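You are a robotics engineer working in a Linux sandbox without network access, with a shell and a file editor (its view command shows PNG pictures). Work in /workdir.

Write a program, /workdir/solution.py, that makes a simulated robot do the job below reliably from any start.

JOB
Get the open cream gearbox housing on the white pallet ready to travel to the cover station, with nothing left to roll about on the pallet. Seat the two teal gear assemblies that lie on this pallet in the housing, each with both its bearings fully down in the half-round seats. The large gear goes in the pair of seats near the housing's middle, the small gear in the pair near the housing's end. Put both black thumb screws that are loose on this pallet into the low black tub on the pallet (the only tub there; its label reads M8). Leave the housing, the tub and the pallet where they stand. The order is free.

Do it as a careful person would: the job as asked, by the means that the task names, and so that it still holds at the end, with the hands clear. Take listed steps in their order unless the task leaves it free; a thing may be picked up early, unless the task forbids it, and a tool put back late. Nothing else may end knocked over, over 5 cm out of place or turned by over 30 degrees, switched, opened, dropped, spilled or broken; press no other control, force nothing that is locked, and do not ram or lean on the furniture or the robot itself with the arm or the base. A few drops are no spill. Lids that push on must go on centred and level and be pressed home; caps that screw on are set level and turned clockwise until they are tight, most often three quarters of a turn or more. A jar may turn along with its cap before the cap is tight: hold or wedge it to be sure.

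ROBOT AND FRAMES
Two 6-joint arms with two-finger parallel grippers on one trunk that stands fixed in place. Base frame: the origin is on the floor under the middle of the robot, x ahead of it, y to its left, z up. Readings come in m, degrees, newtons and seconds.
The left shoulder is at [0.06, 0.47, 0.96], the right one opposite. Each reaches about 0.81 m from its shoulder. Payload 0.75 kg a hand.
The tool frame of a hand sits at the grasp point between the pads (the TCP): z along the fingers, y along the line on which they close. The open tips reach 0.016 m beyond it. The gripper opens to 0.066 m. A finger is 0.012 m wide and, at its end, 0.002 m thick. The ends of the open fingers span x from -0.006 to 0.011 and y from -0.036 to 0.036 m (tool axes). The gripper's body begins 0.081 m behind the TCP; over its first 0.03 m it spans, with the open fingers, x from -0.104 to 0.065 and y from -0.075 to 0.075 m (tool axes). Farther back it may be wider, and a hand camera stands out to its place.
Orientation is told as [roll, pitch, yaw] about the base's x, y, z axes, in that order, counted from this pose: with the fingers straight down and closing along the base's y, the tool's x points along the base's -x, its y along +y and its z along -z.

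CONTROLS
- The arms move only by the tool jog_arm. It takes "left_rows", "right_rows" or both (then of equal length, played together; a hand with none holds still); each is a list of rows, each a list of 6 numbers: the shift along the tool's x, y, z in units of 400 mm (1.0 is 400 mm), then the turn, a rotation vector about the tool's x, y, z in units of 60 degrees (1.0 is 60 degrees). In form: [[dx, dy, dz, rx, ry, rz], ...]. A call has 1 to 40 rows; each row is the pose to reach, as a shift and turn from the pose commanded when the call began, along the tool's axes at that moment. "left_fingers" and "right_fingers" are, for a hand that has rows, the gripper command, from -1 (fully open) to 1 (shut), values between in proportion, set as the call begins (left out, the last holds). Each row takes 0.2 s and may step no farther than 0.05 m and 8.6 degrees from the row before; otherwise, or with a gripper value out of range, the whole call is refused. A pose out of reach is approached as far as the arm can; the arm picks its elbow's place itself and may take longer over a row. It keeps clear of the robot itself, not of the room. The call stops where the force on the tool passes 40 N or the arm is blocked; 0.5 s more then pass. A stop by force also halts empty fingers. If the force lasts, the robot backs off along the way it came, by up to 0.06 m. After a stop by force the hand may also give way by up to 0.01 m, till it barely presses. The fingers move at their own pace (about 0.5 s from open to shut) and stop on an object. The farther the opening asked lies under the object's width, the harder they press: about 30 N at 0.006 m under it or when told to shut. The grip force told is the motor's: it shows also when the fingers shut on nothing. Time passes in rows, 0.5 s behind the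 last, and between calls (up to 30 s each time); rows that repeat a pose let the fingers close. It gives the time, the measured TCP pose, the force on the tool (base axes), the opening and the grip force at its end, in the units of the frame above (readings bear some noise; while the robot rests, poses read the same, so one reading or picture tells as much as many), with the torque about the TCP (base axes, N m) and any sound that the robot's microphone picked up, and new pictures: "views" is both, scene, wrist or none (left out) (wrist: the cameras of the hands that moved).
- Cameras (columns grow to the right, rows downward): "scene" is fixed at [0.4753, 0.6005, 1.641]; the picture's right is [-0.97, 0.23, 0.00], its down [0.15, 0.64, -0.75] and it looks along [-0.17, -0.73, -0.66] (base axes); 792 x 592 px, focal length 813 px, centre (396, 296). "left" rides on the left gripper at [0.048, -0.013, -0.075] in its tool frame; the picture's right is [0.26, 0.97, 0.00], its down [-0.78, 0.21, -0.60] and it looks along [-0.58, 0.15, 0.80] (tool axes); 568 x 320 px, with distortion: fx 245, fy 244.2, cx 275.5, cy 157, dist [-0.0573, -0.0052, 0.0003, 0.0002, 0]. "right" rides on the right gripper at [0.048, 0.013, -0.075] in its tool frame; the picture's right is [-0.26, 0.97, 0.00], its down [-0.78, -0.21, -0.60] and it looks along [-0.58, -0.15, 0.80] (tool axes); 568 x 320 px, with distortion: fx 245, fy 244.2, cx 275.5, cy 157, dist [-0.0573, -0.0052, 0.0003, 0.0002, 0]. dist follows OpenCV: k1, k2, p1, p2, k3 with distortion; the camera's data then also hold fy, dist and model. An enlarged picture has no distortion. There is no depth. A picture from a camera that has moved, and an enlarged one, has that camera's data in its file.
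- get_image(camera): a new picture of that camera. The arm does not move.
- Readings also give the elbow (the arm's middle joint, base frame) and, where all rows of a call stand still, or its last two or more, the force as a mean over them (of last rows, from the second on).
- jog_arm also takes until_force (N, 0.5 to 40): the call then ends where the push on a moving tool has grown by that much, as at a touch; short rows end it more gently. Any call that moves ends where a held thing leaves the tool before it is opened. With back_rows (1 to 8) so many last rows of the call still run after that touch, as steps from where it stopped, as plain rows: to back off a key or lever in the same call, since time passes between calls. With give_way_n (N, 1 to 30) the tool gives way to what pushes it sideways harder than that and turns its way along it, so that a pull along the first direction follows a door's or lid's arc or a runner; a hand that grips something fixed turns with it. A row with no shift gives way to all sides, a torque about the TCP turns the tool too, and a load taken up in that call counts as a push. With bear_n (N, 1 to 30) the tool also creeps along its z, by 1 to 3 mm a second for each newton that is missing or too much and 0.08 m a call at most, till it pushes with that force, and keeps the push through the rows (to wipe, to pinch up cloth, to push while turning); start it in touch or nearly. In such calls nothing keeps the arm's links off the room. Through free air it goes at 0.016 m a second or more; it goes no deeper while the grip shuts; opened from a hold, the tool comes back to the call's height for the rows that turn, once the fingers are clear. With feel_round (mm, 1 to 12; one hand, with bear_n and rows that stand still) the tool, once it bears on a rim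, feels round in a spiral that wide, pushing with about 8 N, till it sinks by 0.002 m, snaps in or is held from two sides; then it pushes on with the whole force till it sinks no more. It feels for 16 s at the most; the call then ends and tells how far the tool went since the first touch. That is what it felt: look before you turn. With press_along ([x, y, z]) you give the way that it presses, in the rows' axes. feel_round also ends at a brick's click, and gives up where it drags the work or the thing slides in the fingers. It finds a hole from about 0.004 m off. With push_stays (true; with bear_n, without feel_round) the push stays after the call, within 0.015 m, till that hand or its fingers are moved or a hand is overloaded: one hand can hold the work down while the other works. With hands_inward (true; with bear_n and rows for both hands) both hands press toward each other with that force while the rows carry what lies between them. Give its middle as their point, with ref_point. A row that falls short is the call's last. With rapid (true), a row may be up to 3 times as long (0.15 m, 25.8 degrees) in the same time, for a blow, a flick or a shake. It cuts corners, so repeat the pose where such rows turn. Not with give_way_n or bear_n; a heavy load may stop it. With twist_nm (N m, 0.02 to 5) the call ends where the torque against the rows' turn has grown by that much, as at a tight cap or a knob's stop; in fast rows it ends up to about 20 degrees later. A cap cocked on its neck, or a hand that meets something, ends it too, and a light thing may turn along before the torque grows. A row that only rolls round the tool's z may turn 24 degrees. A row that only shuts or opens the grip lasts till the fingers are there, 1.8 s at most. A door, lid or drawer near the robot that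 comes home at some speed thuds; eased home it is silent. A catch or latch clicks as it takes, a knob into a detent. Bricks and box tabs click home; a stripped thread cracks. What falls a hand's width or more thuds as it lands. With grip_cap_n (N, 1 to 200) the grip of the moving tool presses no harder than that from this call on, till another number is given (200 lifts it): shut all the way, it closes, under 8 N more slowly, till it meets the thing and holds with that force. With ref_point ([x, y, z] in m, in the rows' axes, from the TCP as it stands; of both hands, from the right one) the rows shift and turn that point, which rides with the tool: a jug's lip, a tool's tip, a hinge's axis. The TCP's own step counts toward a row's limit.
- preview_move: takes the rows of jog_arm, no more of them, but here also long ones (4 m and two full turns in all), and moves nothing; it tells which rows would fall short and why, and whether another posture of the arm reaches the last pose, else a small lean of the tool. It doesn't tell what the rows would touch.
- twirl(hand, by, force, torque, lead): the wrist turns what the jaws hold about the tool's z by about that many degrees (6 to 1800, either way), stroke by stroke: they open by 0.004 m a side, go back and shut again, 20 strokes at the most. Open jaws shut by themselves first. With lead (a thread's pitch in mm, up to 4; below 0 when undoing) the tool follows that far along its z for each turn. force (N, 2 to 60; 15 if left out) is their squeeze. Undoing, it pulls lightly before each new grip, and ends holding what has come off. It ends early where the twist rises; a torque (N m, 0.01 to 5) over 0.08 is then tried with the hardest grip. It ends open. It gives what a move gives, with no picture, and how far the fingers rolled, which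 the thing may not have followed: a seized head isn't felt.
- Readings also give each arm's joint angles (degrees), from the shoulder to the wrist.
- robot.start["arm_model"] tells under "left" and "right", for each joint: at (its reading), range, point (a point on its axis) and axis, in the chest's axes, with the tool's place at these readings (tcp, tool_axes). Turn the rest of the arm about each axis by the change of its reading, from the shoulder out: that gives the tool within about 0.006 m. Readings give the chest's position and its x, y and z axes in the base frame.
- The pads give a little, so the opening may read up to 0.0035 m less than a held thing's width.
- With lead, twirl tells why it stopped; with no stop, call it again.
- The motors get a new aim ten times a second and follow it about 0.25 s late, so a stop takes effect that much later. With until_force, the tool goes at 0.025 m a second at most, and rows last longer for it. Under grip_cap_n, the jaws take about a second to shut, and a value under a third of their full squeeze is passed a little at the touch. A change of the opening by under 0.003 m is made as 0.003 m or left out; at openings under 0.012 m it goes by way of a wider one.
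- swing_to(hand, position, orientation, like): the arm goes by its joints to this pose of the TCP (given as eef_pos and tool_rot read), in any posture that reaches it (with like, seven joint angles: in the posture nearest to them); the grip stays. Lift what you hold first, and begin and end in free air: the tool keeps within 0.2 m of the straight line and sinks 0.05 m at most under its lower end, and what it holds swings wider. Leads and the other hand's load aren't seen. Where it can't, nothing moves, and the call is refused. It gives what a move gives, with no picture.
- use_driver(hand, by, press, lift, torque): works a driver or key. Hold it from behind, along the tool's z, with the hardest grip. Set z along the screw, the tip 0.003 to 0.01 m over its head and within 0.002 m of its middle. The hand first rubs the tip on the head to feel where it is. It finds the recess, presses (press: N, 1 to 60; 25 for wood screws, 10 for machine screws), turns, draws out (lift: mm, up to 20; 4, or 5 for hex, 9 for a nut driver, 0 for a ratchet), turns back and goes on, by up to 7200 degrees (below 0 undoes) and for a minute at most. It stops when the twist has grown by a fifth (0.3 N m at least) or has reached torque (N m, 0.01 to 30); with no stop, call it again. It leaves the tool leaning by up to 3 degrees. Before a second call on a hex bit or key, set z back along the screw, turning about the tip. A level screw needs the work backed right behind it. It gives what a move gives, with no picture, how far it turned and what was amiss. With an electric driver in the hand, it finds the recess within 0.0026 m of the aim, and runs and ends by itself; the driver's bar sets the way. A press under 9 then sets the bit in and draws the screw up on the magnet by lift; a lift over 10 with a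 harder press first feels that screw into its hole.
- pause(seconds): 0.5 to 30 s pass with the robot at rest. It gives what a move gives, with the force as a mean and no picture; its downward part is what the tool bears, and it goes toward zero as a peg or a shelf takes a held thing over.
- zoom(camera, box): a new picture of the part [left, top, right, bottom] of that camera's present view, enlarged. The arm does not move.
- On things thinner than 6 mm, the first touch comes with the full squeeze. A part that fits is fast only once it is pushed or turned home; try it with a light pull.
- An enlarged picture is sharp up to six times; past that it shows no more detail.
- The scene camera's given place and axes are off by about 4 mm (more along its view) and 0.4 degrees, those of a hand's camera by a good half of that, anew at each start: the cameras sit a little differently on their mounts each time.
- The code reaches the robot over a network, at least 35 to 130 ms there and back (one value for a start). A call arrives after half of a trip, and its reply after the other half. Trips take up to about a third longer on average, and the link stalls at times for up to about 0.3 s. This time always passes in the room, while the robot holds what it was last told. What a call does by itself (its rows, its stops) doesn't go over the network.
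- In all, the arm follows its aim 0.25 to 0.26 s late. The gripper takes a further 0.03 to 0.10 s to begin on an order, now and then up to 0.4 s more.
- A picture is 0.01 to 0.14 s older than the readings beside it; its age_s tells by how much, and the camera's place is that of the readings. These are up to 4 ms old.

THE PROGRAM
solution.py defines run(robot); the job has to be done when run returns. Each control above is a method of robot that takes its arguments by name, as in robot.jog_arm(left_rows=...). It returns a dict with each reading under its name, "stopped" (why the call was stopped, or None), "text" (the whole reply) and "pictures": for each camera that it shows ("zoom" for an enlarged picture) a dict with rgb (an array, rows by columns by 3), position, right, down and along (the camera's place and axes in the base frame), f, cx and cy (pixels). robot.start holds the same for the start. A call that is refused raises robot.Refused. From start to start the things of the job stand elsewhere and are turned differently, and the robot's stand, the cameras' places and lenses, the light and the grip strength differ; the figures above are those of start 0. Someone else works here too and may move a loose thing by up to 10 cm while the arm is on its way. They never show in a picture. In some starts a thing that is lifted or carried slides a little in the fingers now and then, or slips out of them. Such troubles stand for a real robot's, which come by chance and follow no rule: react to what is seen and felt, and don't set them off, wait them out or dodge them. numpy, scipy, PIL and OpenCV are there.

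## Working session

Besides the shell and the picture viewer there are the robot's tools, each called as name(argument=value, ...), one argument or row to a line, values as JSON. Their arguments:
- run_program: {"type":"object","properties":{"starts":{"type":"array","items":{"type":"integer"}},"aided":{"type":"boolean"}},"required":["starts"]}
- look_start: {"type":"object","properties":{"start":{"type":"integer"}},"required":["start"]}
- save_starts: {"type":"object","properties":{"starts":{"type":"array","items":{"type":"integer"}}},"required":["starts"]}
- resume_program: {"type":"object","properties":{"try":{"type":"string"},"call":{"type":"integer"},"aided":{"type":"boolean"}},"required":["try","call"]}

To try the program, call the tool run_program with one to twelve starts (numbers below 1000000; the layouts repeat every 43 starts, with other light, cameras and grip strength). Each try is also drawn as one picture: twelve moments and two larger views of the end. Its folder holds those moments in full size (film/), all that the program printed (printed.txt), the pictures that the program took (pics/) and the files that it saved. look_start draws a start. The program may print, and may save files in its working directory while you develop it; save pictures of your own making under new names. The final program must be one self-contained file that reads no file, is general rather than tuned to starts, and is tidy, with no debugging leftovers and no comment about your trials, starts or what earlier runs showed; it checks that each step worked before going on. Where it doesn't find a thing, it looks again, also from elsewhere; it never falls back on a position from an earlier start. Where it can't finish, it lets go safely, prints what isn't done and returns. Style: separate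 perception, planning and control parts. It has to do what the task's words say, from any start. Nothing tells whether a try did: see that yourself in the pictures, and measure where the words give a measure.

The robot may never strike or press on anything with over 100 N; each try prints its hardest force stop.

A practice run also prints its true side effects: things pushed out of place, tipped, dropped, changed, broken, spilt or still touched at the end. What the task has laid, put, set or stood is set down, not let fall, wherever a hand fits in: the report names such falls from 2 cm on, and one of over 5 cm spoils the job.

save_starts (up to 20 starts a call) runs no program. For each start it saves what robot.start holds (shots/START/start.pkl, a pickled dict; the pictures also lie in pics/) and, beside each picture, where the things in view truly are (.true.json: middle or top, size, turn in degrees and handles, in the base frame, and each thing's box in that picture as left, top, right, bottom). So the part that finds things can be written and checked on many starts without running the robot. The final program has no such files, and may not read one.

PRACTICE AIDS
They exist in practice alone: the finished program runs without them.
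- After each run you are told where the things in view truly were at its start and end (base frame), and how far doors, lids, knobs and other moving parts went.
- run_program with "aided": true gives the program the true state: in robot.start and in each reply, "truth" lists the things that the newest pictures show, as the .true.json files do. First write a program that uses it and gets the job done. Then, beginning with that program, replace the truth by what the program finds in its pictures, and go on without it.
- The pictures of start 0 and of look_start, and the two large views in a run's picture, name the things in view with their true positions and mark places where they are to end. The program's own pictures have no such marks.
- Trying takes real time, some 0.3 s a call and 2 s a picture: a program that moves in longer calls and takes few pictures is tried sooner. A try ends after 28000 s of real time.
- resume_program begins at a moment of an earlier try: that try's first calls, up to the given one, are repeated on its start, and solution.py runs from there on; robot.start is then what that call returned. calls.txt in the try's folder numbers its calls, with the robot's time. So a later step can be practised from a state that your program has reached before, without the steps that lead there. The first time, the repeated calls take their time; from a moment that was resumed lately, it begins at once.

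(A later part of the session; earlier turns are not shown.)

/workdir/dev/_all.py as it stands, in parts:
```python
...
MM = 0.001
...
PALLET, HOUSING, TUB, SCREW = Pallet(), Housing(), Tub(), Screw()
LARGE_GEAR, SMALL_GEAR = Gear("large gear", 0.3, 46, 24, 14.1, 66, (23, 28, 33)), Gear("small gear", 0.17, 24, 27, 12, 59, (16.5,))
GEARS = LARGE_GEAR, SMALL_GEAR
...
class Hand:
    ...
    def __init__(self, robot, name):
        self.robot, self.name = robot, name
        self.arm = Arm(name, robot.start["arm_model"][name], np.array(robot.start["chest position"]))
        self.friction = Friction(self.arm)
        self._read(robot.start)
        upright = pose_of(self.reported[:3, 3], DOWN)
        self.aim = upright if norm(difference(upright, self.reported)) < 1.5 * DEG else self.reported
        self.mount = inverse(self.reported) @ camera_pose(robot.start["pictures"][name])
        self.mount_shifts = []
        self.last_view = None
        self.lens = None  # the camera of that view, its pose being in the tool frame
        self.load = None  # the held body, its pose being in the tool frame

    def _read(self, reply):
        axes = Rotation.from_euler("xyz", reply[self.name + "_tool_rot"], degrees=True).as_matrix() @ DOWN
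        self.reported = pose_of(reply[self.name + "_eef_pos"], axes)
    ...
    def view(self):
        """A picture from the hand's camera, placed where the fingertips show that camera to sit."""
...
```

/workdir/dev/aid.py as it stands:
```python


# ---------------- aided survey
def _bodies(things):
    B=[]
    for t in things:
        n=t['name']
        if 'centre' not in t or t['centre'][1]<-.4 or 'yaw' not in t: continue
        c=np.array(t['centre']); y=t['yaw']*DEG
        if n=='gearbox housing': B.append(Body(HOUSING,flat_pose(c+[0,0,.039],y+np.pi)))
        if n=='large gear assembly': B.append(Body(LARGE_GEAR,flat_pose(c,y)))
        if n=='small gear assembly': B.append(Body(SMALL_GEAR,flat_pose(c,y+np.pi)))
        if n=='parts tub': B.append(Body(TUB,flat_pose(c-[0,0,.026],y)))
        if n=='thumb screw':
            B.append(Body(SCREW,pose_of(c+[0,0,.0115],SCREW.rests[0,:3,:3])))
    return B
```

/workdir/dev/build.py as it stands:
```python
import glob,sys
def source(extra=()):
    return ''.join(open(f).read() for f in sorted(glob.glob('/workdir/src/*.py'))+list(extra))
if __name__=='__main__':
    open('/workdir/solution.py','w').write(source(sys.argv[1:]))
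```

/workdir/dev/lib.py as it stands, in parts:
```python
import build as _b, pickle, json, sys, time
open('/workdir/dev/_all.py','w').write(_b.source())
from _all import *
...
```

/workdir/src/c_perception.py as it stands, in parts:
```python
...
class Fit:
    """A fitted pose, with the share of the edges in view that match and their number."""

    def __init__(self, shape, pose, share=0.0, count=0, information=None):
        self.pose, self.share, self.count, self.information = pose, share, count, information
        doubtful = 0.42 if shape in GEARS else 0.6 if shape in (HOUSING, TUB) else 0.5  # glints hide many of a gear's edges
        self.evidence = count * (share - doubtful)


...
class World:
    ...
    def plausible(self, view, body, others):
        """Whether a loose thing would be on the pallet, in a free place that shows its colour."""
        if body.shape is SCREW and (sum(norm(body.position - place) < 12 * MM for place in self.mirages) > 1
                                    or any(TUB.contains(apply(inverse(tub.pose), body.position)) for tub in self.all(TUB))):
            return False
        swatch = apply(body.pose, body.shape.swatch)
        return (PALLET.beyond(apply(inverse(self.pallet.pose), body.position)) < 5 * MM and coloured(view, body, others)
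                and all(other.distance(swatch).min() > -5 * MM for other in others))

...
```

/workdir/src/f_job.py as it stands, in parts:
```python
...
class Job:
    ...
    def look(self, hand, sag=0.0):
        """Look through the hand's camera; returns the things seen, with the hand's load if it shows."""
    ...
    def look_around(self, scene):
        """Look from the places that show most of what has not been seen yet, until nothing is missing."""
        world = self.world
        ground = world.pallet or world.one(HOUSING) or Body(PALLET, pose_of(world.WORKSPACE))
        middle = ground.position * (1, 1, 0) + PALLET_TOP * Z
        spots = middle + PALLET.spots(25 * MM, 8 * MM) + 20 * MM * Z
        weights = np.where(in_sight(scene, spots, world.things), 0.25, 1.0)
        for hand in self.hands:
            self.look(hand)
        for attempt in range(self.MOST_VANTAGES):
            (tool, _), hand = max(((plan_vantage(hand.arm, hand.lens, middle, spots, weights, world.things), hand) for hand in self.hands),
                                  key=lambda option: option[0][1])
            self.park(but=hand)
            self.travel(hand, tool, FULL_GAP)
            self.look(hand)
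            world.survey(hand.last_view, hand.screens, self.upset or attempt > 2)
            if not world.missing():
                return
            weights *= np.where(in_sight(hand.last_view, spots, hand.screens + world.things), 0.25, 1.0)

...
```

```bash
cd /workdir && cat > /tmp/e.py <<'E'
import sys; sys.path.insert(0,'/workdir/dev'); from ed import *
sub(C,'''        doubtful = 0.42 if shape in GEARS else 0.6 if shape in (HOUSING, TUB) else 0.5  # glints hide many of a gear's edges
        self.evidence = count * (share - doubtful)
''','''        self.evidence = count * (share - self.DOUBTFUL.get(shape, 0.5))
''')
sub(C,'''    """A fitted pose, with the share of the edges in view that match and their number."""
''','''    """A fitted pose, with the share of the edges in view that match and their number."""
    DOUBTFUL = {HOUSING: 0.6, TUB: 0.56, LARGE_GEAR: 0.42, SMALL_GEAR: 0.42}  # glints hide many of a gear's edges
''')
sub(C,'body.position)) < 5 * MM and coloured','body.position)) < 2 * MM and coloured')
sub(E,'''        self.last_view = None
        self.lens = None  # the camera of that view, its pose being in the tool frame
        self.load = None  # the held body, its pose being in the tool frame
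''','''        self.load = None  # the held body, its pose being in the tool frame
        self.lens = None  # the camera, its pose being in the tool frame
        self.last_view = self.view()
''')
sub(F,'''        for hand in self.hands:
            self.look(hand)
        for attempt''','''        for attempt''')
E
python /tmp/e.py; python dev/build.py dev/log.py dev/aid.py
```

```text
(no output)
```

run_program(
  starts=[30,10,14,17,6,9],
)

```text
start 30: the program ran to its end; ended at 395 s after 197 calls; force stops 0; side effects: none; picture: runs/023_start30/film.png
truly, at the start (base frame, m): small gear assembly middle [0.473, 0.177, 0.944], turned 180.0 degrees; near housing's input seat top [0.415, -0.028, 0.974], turned 175.0 degrees; large gear assembly middle [0.623, 0.152, 0.966], turned 180.0 degrees; near housing's output seat top [0.42, 0.038, 0.974], turned 175.0 degrees; thumb screw middle [0.392, 0.168, 0.937], turned -9.0 degrees; parts tub middle [0.593, -0.092, 0.946], turned -3.0 degrees; thumb screw middle [0.386, -0.125, 0.937], turned 103.0 degrees; input shaft middle [0.477, 0.177, 0.944], turned to -0.0 degrees (shut 0.0, open 360.0); track roller middle [0.36, 0.204, 0.88], turned to 0.0 degrees (shut 0.0, open 360.0); gearbox housing middle [0.419, 0.024, 0.959], turned 175.0 degrees; track roller middle [0.36, 0.249, 0.88], turned to 0.0 degrees (shut 0.0, open 360.0); track roller middle [0.36, -0.115, 0.88], turned to 0.0 degrees (shut 0.0, open 360.0); track roller middle [0.36, -0.16, 0.88], turned to 0.0 degrees (shut 0.0, open 360.0); track roller middle [0.36, 0.295, 0.88], turned to 0.0 degrees (shut 0.0, open 360.0); track roller middle [0.36, -0.206, 0.88], turned to 0.0 degrees (shut 0.0, open 360.0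); track roller middle [0.36, -0.251, 0.88], turned to 0.0 degrees (shut 0.0, open 360.0)
truly, at the end (base frame, m): small gear assembly middle [0.415, -0.03, 0.998], turned 175.0 degrees; near housing's input seat top [0.414, -0.03, 0.974], turned 175.0 degrees; large gear assembly middle [0.42, 0.036, 0.998], turned 175.0 degrees; near housing's output seat top [0.42, 0.036, 0.974], turned 175.0 degrees; thumb screw middle [0.599, -0.08, 0.931], turned -11.0 degrees; parts tub middle [0.593, -0.095, 0.946], turned -3.0 degrees; thumb screw middle [0.557, -0.087, 0.941], turned -170.0 degrees; gearbox cover middle [0.464, -0.669, 1.029], turned 180.0 degrees; track roller middle [0.36, -0.524, 0.88], turned to -0.0 degrees (shut 0.0, open 360.0); track roller middle [0.36, -0.479, 0.88], turned to 0.0 degrees (shut 0.0, open 360.0); gearbox housing middle [0.464, -0.669, 0.959], turned 180.0 degrees; track roller middle [0.36, -0.433, 0.88], turned to 0.0 degrees (shut 0.0, open 360.0); track roller middle [0.36, -0.388, 0.88], turned to 0.0 degrees (shut 0.0, open 360.0); track roller middle [0.36, -0.342, 0.88], turned to 0.0 degrees (shut 0.0, open 360.0); workpiece pallet middle [0.523, -0.678, 0.907], turned 180.0 degrees; track roller middle [0.36, -0.297, 0.88], turned to 0.0 degrees (shut 0.0, open 360.0)
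truly, parts that move: input shaft turns from 0 (shut) to 360 (open) degrees: -0 at the start, -1.3 to 47.5 on the way, 47.5 at the end; track roller turns from 0 (shut) to 360 (open) degrees: 0 at the start, -11.1 to 1.1 on the way, -11.1 at the end; track roller turns from 0 (shut) to 360 (open) degrees: 0 at the start, 0 to 0 on the way, 0 at the end; track roller turns from 0 (shut) to 360 (open) degrees: 0 at the start, 0 to 0 on the way, 0 at the end; track roller turns from 0 (shut) to 360 (open) degrees: 0 at the start, 0 to 0 on the way, 0 at the end; track roller turns from 0 (shut) to 360 (open) degrees: 0 at the start, 0 to 0 on the way, 0 at the end; track roller turns from 0 (shut) to 360 (open) degrees: 0 at the start, 0 to 0 on the way, 0 at the end; track roller turns from 0 (shut) to 360 (open) degrees: 0 at the start, 0 to 0 on the way, 0 at the end
Both gears are seated, and both screws are in the tub.

start 10: the program ran to its end; ended at 314 s after 157 calls; force stops 0; side effects: none; picture: runs/023_start10/film.png
truly, at the start (base frame, m): small gear assembly middle [0.423, 0.127, 0.944], turned 180.0 degrees; near housing's input seat top [0.396, -0.04, 0.974], turned 1.0 degrees; large gear assembly middle [0.573, 0.102, 0.966], turned 180.0 degrees; near housing's output seat top [0.397, -0.106, 0.974], turned 1.0 degrees; thumb screw middle [0.328, 0.12, 0.937], turned -98.0 degrees; parts tub middle [0.577, -0.087, 0.946], turned 36.0 degrees; thumb screw middle [0.301, -0.049, 0.937], turned 28.0 degrees; gearbox housing middle [0.397, -0.093, 0.959], turned 1.0 degrees; input shaft middle [0.427, 0.127, 0.944], turned to -0.0 degrees (shut 0.0, open 360.0); track roller middle [0.31, 0.154, 0.88], turned to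 0.0 degrees (shut 0.0, open 360.0); track roller middle [0.31, -0.165, 0.88], turned to 0.0 degrees (shut 0.0, open 360.0); track roller middle [0.31, 0.199, 0.88], turned to 0.0 degrees (shut 0.0, open 360.0); track roller middle [0.31, -0.21, 0.88], turned to 0.0 degrees (shut 0.0, open 360.0); track roller middle [0.31, 0.245, 0.88], turned to 0.0 degrees (shut 0.0, open 360.0); track roller middle [0.31, -0.256, 0.88], turned to 0.0 degrees (shut 0.0, open 360.0); track roller middle [0.31, -0.301, 0.88], turned to 0.0 degrees (shut 0.0, open 360.0)
truly, at the end (base frame, m): small gear assembly middle [0.397, -0.043, 0.998], turned -179.0 degrees; near housing's input seat top [0.396, -0.043, 0.974], turned 1.0 degrees; large gear assembly middle [0.399, -0.108, 0.998], turned -179.0 degrees; thumb screw middle [0.576, -0.085, 0.931], turned 118.0 degrees; parts tub middle [0.577, -0.088, 0.946], turned 36.0 degrees; thumb screw middle [0.554, -0.108, 0.941], turned 13.0 degrees; gearbox cover middle [0.414, -0.719, 1.029], turned 180.0 degrees; track roller middle [0.31, -0.574, 0.88], turned to -0.0 degrees (shut 0.0, open 360.0); track roller middle [0.31, -0.529, 0.88], turned to 0.0 degrees (shut 0.0, open 360.0); gearbox housing middle [0.414, -0.719, 0.959], turned 180.0 degrees; track roller middle [0.31, -0.483, 0.88], turned to 0.0 degrees (shut 0.0, open 360.0); track roller middle [0.31, -0.438, 0.88], turned to 0.0 degrees (shut 0.0, open 360.0); track roller middle [0.31, -0.392, 0.88], turned to 0.0 degrees (shut 0.0, open 360.0); workpiece pallet middle [0.473, -0.728, 0.907], turned 180.0 degrees; track roller middle [0.31, -0.347, 0.88], turned to 0.0 degrees (shut 0.0, open 360.0); track roller middle [0.31, -0.301, 0.88], turned to 0.0 degrees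 (shut 0.0, open 360.0)
truly, parts that move: input shaft turns from 0 (shut) to 360 (open) degrees: -0 at the start, -3.2 to 0.4 on the way, -3.2 at the end; track roller turns from 0 (shut) to 360 (open) degrees: 0 at the start, -4.9 to 0 on the way, -4.9 at the end; track roller turns from 0 (shut) to 360 (open) degrees: 0 at the start, 0 to 0 on the way, 0 at the end; track roller turns from 0 (shut) to 360 (open) degrees: 0 at the start, 0 to 0 on the way, 0 at the end; track roller turns from 0 (shut) to 360 (open) degrees: 0 at the start, 0 to 0 on the way, 0 at the end; track roller turns from 0 (shut) to 360 (open) degrees: 0 at the start, 0 to 0 on the way, 0 at the end; track roller turns from 0 (shut) to 360 (open) degrees: 0 at the start, 0 to 0 on the way, 0 at the end; track roller turns from 0 (shut) to 360 (open) degrees: 0 at the start, 0 to 0 on the way, 0 at the end
Both gears are seated, and both screws are in the tub.

start 14: the program ran to its end; ended at 413 s after 175 calls; force stops 0; side effects: none; picture: runs/023_start14/film.png
truly, at the start (base frame, m): small gear assembly middle [0.423, 0.128, 0.944], turned 180.0 degrees; near housing's input seat top [0.395, -0.093, 0.974], turned 180.0 degrees; large gear assembly middle [0.573, 0.103, 0.966], turned 180.0 degrees; near housing's output seat top [0.395, -0.027, 0.974], turned 180.0 degrees; thumb screw middle [0.316, 0.119, 0.937], turned -128.0 degrees; parts tub middle [0.563, -0.063, 0.946], turned 170.0 degrees; thumb screw middle [0.302, -0.156, 0.937], turned -160.0 degrees; gearbox housing middle [0.395, -0.04, 0.959], turned 180.0 degrees; input shaft middle [0.427, 0.128, 0.944], turned to -0.0 degrees (shut 0.0, open 360.0); track roller middle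 [0.31, 0.154, 0.88], turned to 0.0 degrees (shut 0.0, open 360.0); track roller middle [0.31, 0.2, 0.88], turned to 0.0 degrees (shut 0.0, open 360.0); track roller middle [0.31, -0.21, 0.88], turned to 0.0 degrees (shut 0.0, open 360.0); track roller middle [0.31, 0.245, 0.88], turned to 0.0 degrees (shut 0.0, open 360.0); workpiece pallet middle [0.473, -0.007, 0.907], turned 180.0 degrees; track roller middle [0.31, -0.255, 0.88], turned to 0.0 degrees (shut 0.0, open 360.0); output shaft middle [0.572, 0.103, 0.966], turned to 0.0 degrees (shut 0.0, open 360.0)
truly, at the end (base frame, m): small gear assembly middle [0.394, -0.092, 0.998], turned -180.0 degrees; large gear assembly middle [0.392, -0.026, 0.998], turned 180.0 degrees; thumb screw middle [0.549, -0.049, 0.931], turned -24.0 degrees; parts tub middle [0.563, -0.063, 0.946], turned 170.0 degrees; thumb screw middle [0.571, -0.042, 0.931], turned -165.0 degrees; gearbox cover middle [0.414, -0.718, 1.029], turned -180.0 degrees; track roller middle [0.31, -0.574, 0.88], turned to -0.0 degrees (shut 0.0, open 360.0); track roller middle [0.31, -0.528, 0.88], turned to 0.0 degrees (shut 0.0, open 360.0); track roller middle [0.31, -0.483, 0.88], turned to 0.0 degrees (shut 0.0, open 360.0); gearbox housing middle [0.414, -0.718, 0.959], turned 180.0 degrees; track roller middle [0.31, -0.437, 0.88], turned to 0.0 degrees (shut 0.0, open 360.0); track roller middle [0.31, -0.392, 0.88], turned to 0.0 degrees (shut 0.0, open 360.0); track roller middle [0.31, -0.346, 0.88], turned to 0.0 degrees (shut 0.0, open 360.0); workpiece pallet middle [0.473, -0.728, 0.907], turned 180.0 degrees; track roller middle [0.31, -0.301, 0.88], turned to 0.0 degrees (shut 0.0, open 360.0); track roller middle [0.31, -0.255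, 0.88], turned to 0.0 degrees (shut 0.0, open 360.0)
truly, parts that move: input shaft turns from 0 (shut) to 360 (open) degrees: -0 at the start, -1.2 to 74.7 on the way, 74.7 at the end; track roller turns from 0 (shut) to 360 (open) degrees: 0 at the start, -0.6 to 2.5 on the way, -0.6 at the end; track roller turns from 0 (shut) to 360 (open) degrees: 0 at the start, 0 to 0 on the way, 0 at the end; track roller turns from 0 (shut) to 360 (open) degrees: 0 at the start, 0 to 0 on the way, 0 at the end; track roller turns from 0 (shut) to 360 (open) degrees: 0 at the start, 0 to 0 on the way, 0 at the end; track roller turns from 0 (shut) to 360 (open) degrees: 0 at the start, 0 to 0 on the way, 0 at the end; output shaft turns from 0 (shut) to 360 (open) degrees: 0 at the start, -5.2 to 14.4 on the way, 13.9 at the end; track roller turns from 0 (shut) to 360 (open) degrees: 0 at the start, 0 to 0 on the way, 0 at the end
Setback: the thumb screw is not where it was.
Both gears are seated, and both screws are in the tub.

start 17: the program ran to its end; ended at 337 s after 160 calls; force stops 0; side effects: none; picture: runs/023_start17/film.png
truly, at the start (base frame, m): small gear assembly middle [0.473, 0.178, 0.944], turned 180.0 degrees; near housing's input seat top [0.445, -0.043, 0.974], turned 180.0 degrees; large gear assembly middle [0.623, 0.153, 0.966], turned 180.0 degrees; near housing's output seat top [0.445, 0.023, 0.974], turned 180.0 degrees; thumb screw middle [0.364, 0.18, 0.937], turned 97.0 degrees; parts tub middle [0.608, -0.058, 0.946], turned 109.0 degrees; thumb screw middle [0.347, -0.058, 0.937], turned -89.0 degrees; input shaft middle [0.477, 0.178, 0.944], turned to -0.0 degrees (shut 0.0, open 360.0); gearbox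 housing middle [0.445, 0.01, 0.959], turned 180.0 degrees; track roller middle [0.36, 0.204, 0.88], turned to 0.0 degrees (shut 0.0, open 360.0); track roller middle [0.36, -0.114, 0.88], turned to 0.0 degrees (shut 0.0, open 360.0); track roller middle [0.36, 0.25, 0.88], turned to 0.0 degrees (shut 0.0, open 360.0); track roller middle [0.36, -0.16, 0.88], turned to 0.0 degrees (shut 0.0, open 360.0); track roller middle [0.36, 0.295, 0.88], turned to 0.0 degrees (shut 0.0, open 360.0); track roller middle [0.36, -0.205, 0.88], turned to 0.0 degrees (shut 0.0, open 360.0); track roller middle [0.36, -0.251, 0.88], turned to 0.0 degrees (shut 0.0, open 360.0)
truly, at the end (base frame, m): small gear assembly middle [0.447, -0.042, 0.998], turned -180.0 degrees; near housing's input seat top [0.446, -0.042, 0.974], turned -180.0 degrees; large gear assembly middle [0.445, 0.024, 0.998], turned -180.0 degrees; near housing's output seat top [0.445, 0.024, 0.974], turned -180.0 degrees; thumb screw middle [0.62, -0.053, 0.941], turned 99.0 degrees; parts tub middle [0.608, -0.058, 0.946], turned 109.0 degrees; thumb screw middle [0.588, -0.118, 0.931], turned -4.0 degrees; gearbox cover middle [0.464, -0.668, 1.029], turned -180.0 degrees; track roller middle [0.36, -0.524, 0.88], turned to -0.0 degrees (shut 0.0, open 360.0); track roller middle [0.36, -0.478, 0.88], turned to 0.0 degrees (shut 0.0, open 360.0); gearbox housing middle [0.464, -0.668, 0.959], turned 180.0 degrees; track roller middle [0.36, -0.433, 0.88], turned to 0.0 degrees (shut 0.0, open 360.0); track roller middle [0.36, -0.387, 0.88], turned to 0.0 degrees (shut 0.0, open 360.0); track roller middle [0.36, -0.342, 0.88], turned to 0.0 degrees (shut 0.0, open 360.0); workpiece pallet middle [0.523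, -0.678, 0.907], turned 180.0 degrees; track roller middle [0.36, 0.295, 0.88], turned to 0.0 degrees (shut 0.0, open 360.0)
truly, parts that move: input shaft turns from 0 (shut) to 360 (open) degrees: -0 at the start, -0 to 60.9 on the way, 60.9 at the end; track roller turns from 0 (shut) to 360 (open) degrees: 0 at the start, -0.2 to 2.6 on the way, 0.1 at the end; track roller turns from 0 (shut) to 360 (open) degrees: 0 at the start, 0 to 0 on the way, 0 at the end; track roller turns from 0 (shut) to 360 (open) degrees: 0 at the start, 0 to 0 on the way, 0 at the end; track roller turns from 0 (shut) to 360 (open) degrees: 0 at the start, 0 to 0 on the way, 0 at the end; track roller turns from 0 (shut) to 360 (open) degrees: 0 at the start, 0 to 0 on the way, 0 at the end; track roller turns from 0 (shut) to 360 (open) degrees: 0 at the start, 0 to 0 on the way, 0 at the end; track roller turns from 0 (shut) to 360 (open) degrees: 0 at the start, 0 to 0 on the way, 0 at the end
Both gears are seated, and both screws are in the tub.

start 6: the program ran to its end; ended at 365 s after 175 calls; force stops 0; side effects: thumb screw was let fall 2 cm into its place; picture: runs/023_start6/film.png
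truly, at the start (base frame, m): small gear assembly middle [0.473, 0.178, 0.944], turned 180.0 degrees; near housing's input seat top [0.445, -0.043, 0.974], turned 180.0 degrees; large gear assembly middle [0.623, 0.153, 0.966], turned 180.0 degrees; near housing's output seat top [0.445, 0.023, 0.974], turned 180.0 degrees; thumb screw middle [0.346, 0.136, 0.937], turned 66.0 degrees; parts tub middle [0.611, 0.034, 0.946], turned 177.0 degrees; thumb screw middle [0.351, -0.089, 0.937], turned 3.0 degrees; track roller middle [0.36, -0.478, 0.88], turned to 0.0 degrees (shut 0.0, open 360.0); track roller middle [0.36, -0.433, 0.88], turned to 0.0 degrees (shut 0.0, open 360.0); gearbox cover middle [0.464, -0.668, 1.029], turned -180.0 degrees; track roller middle [0.36, -0.524, 0.88], turned to -0.0 degrees (shut 0.0, open 360.0); track roller middle [0.36, -0.387, 0.88], turned to 0.0 degrees (shut 0.0, open 360.0); track roller middle [0.36, 0.204, 0.88], turned to 0.0 degrees (shut 0.0, open 360.0); gearbox housing middle [0.445, 0.01, 0.959], turned 180.0 degrees; track roller middle [0.36, -0.342, 0.88], turned to 0.0 degrees (shut 0.0, open 360.0); input shaft middle [0.477, 0.178, 0.944], turned to -0.0 degrees (shut 0.0, open 360.0)
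truly, at the end (base frame, m): small gear assembly middle [0.447, -0.043, 0.998], turned -180.0 degrees; near housing's input seat top [0.446, -0.043, 0.974], turned -180.0 degrees; large gear assembly middle [0.446, 0.023, 0.998], turned -180.0 degrees; near housing's output seat top [0.446, 0.023, 0.974], turned -180.0 degrees; thumb screw middle [0.613, 0.009, 0.933], turned -143.0 degrees; parts tub middle [0.611, 0.033, 0.946], turned 177.0 degrees; thumb screw middle [0.582, 0.048, 0.941], turned -44.0 degrees; gearbox cover middle [0.464, -0.668, 1.029], turned -180.0 degrees; track roller middle [0.36, -0.524, 0.88], turned to -0.0 degrees (shut 0.0, open 360.0); track roller middle [0.36, -0.478, 0.88], turned to 0.0 degrees (shut 0.0, open 360.0); gearbox housing middle [0.464, -0.668, 0.959], turned 180.0 degrees; track roller middle [0.36, -0.433, 0.88], turned to 0.0 degrees (shut 0.0, open 360.0); track roller middle [0.36, -0.387, 0.88], turned to 0.0 degrees (shut 0.0, open 360.0); track roller middle [0.36, -0.342, 0.88], turned to 0.0 degrees (shut 0.0, open 360.0); workpiece pallet middle [0.523, -0.678, 0.907], turned 180.0 degrees; track roller middle [0.36, -0.296, 0.88], turned to 0.0 degrees (shut 0.0, open 360.0)
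truly, parts that move: track roller turns from 0 (shut) to 360 (open) degrees: 0 at the start, 0 to 0 on the way, 0 at the end; track roller turns from 0 (shut) to 360 (open) degrees: 0 at the start, 0 to 0 on the way, 0 at the end; track roller turns from 0 (shut) to 360 (open) degrees: -0 at the start, -0 to -0 on the way, -0 at the end; track roller turns from 0 (shut) to 360 (open) degrees: 0 at the start, 0 to 0 on the way, 0 at the end; track roller turns from 0 (shut) to 360 (open) degrees: 0 at the start, -21.9 to 2 on the way, -2.6 at the end; track roller turns from 0 (shut) to 360 (open) degrees: 0 at the start, 0 to 0 on the way, 0 at the end; input shaft turns from 0 (shut) to 360 (open) degrees: -0 at the start, -0 to 69.2 on the way, 69.2 at the end; track roller turns from 0 (shut) to 360 (open) degrees: 0 at the start, 0 to 0 on the way, 0 at the end
Setback: the thumb screw is not where it was.
Both gears are seated, and both screws are in the tub.

start 9: the program ran to its end; ended at 381 s after 173 calls; force stops 0; side effects: thumb screw was let fall 3 cm into its place; picture: runs/023_start9/film.png
truly, at the start (base frame, m): small gear assembly middle [0.423, 0.128, 0.944], turned 180.0 degrees; near housing's input seat top [0.395, -0.093, 0.974], turned 180.0 degrees; large gear assembly middle [0.573, 0.103, 0.966], turned 180.0 degrees; near housing's output seat top [0.395, -0.027, 0.974], turned 180.0 degrees; thumb screw middle [0.292, 0.029, 0.937], turned 51.0 degrees; parts tub middle [0.584, 0.003, 0.946], turned 3.0 degrees; thumb screw middle [0.301, -0.09, 0.937], turned 29.0 degrees; gearbox housing middle [0.395, -0.04, 0.959], turned 180.0 degrees; input shaft middle [0.427, 0.128, 0.944], turned to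 -0.0 degrees (shut 0.0, open 360.0); track roller middle [0.31, 0.154, 0.88], turned to 0.0 degrees (shut 0.0, open 360.0); track roller middle [0.31, -0.164, 0.88], turned to 0.0 degrees (shut 0.0, open 360.0); track roller middle [0.31, 0.2, 0.88], turned to 0.0 degrees (shut 0.0, open 360.0); track roller middle [0.31, -0.21, 0.88], turned to 0.0 degrees (shut 0.0, open 360.0); track roller middle [0.31, 0.245, 0.88], turned to 0.0 degrees (shut 0.0, open 360.0); track roller middle [0.31, -0.255, 0.88], turned to 0.0 degrees (shut 0.0, open 360.0); workpiece pallet middle [0.473, -0.007, 0.907], turned 180.0 degrees
truly, at the end (base frame, m): small gear assembly middle [0.392, -0.089, 0.998], turned 180.0 degrees; near housing's input seat top [0.391, -0.089, 0.974], turned 180.0 degrees; large gear assembly middle [0.39, -0.023, 0.998], turned 179.0 degrees; near housing's output seat top [0.392, -0.023, 0.974], turned 180.0 degrees; thumb screw middle [0.552, 0.032, 0.933], turned 154.0 degrees; parts tub middle [0.584, 0.004, 0.946], turned 3.0 degrees; thumb screw middle [0.597, -0.022, 0.931], turned -136.0 degrees; gearbox cover middle [0.414, -0.718, 1.029], turned -180.0 degrees; track roller middle [0.31, -0.574, 0.88], turned to -0.0 degrees (shut 0.0, open 360.0); track roller middle [0.31, -0.528, 0.88], turned to 0.0 degrees (shut 0.0, open 360.0); track roller middle [0.31, -0.483, 0.88], turned to 0.0 degrees (shut 0.0, open 360.0); gearbox housing middle [0.414, -0.718, 0.959], turned 180.0 degrees; track roller middle [0.31, -0.437, 0.88], turned to 0.0 degrees (shut 0.0, open 360.0); track roller middle [0.31, -0.392, 0.88], turned to 0.0 degrees (shut 0.0, open 360.0); track roller middle [0.31, -0.346, 0.88], turned to 0.0 degrees (shut 0.0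, open 360.0); workpiece pallet middle [0.473, -0.728, 0.907], turned 180.0 degrees
truly, parts that move: input shaft turns from 0 (shut) to 360 (open) degrees: -0 at the start, -0 to 54.6 on the way, 54.6 at the end; track roller turns from 0 (shut) to 360 (open) degrees: 0 at the start, 0 to 19 on the way, 5.4 at the end; track roller turns from 0 (shut) to 360 (open) degrees: 0 at the start, 0 to 0 on the way, 0 at the end; track roller turns from 0 (shut) to 360 (open) degrees: 0 at the start, 0 to 0 on the way, 0 at the end; track roller turns from 0 (shut) to 360 (open) degrees: 0 at the start, 0 to 0 on the way, 0 at the end; track roller turns from 0 (shut) to 360 (open) degrees: 0 at the start, 0 to 0 on the way, 0 at the end; track roller turns from 0 (shut) to 360 (open) degrees: 0 at the start, 0 to 0 on the way, 0 at the end; track roller turns from 0 (shut) to 360 (open) degrees: 0 at the start, 0 to 0 on the way, 0 at the end
Setback: the thumb screw is not where it was.
Both gears are seated, and both screws are in the tub.
```

```bash
cd /workdir && ls && ls runs | tail -12 && wc -l src/*.py solution.py && cat dev/build.py
```

```text
dev
pics
runs
shots
solution.py
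src
start0
021_start2
021_start3
022_start12
022_start2
022_start4
022_start7
023_start10
023_start14
023_start17
023_start30
023_start6
023_start9
   119 src/a_geometry.py
   387 src/b_shapes.py
   538 src/c_perception.py
   409 src/d_planning.py
   232 src/e_control.py
   300 src/f_job.py
  2105 solution.py
  4090 total
import glob,sys
def source(extra=()):
    return ''.join(open(f).read() for f in sorted(glob.glob('/workdir/src/*.py'))+list(extra))
if __name__=='__main__':
    open('/workdir/solution.py','w').write(source(sys.argv[1:]))
```

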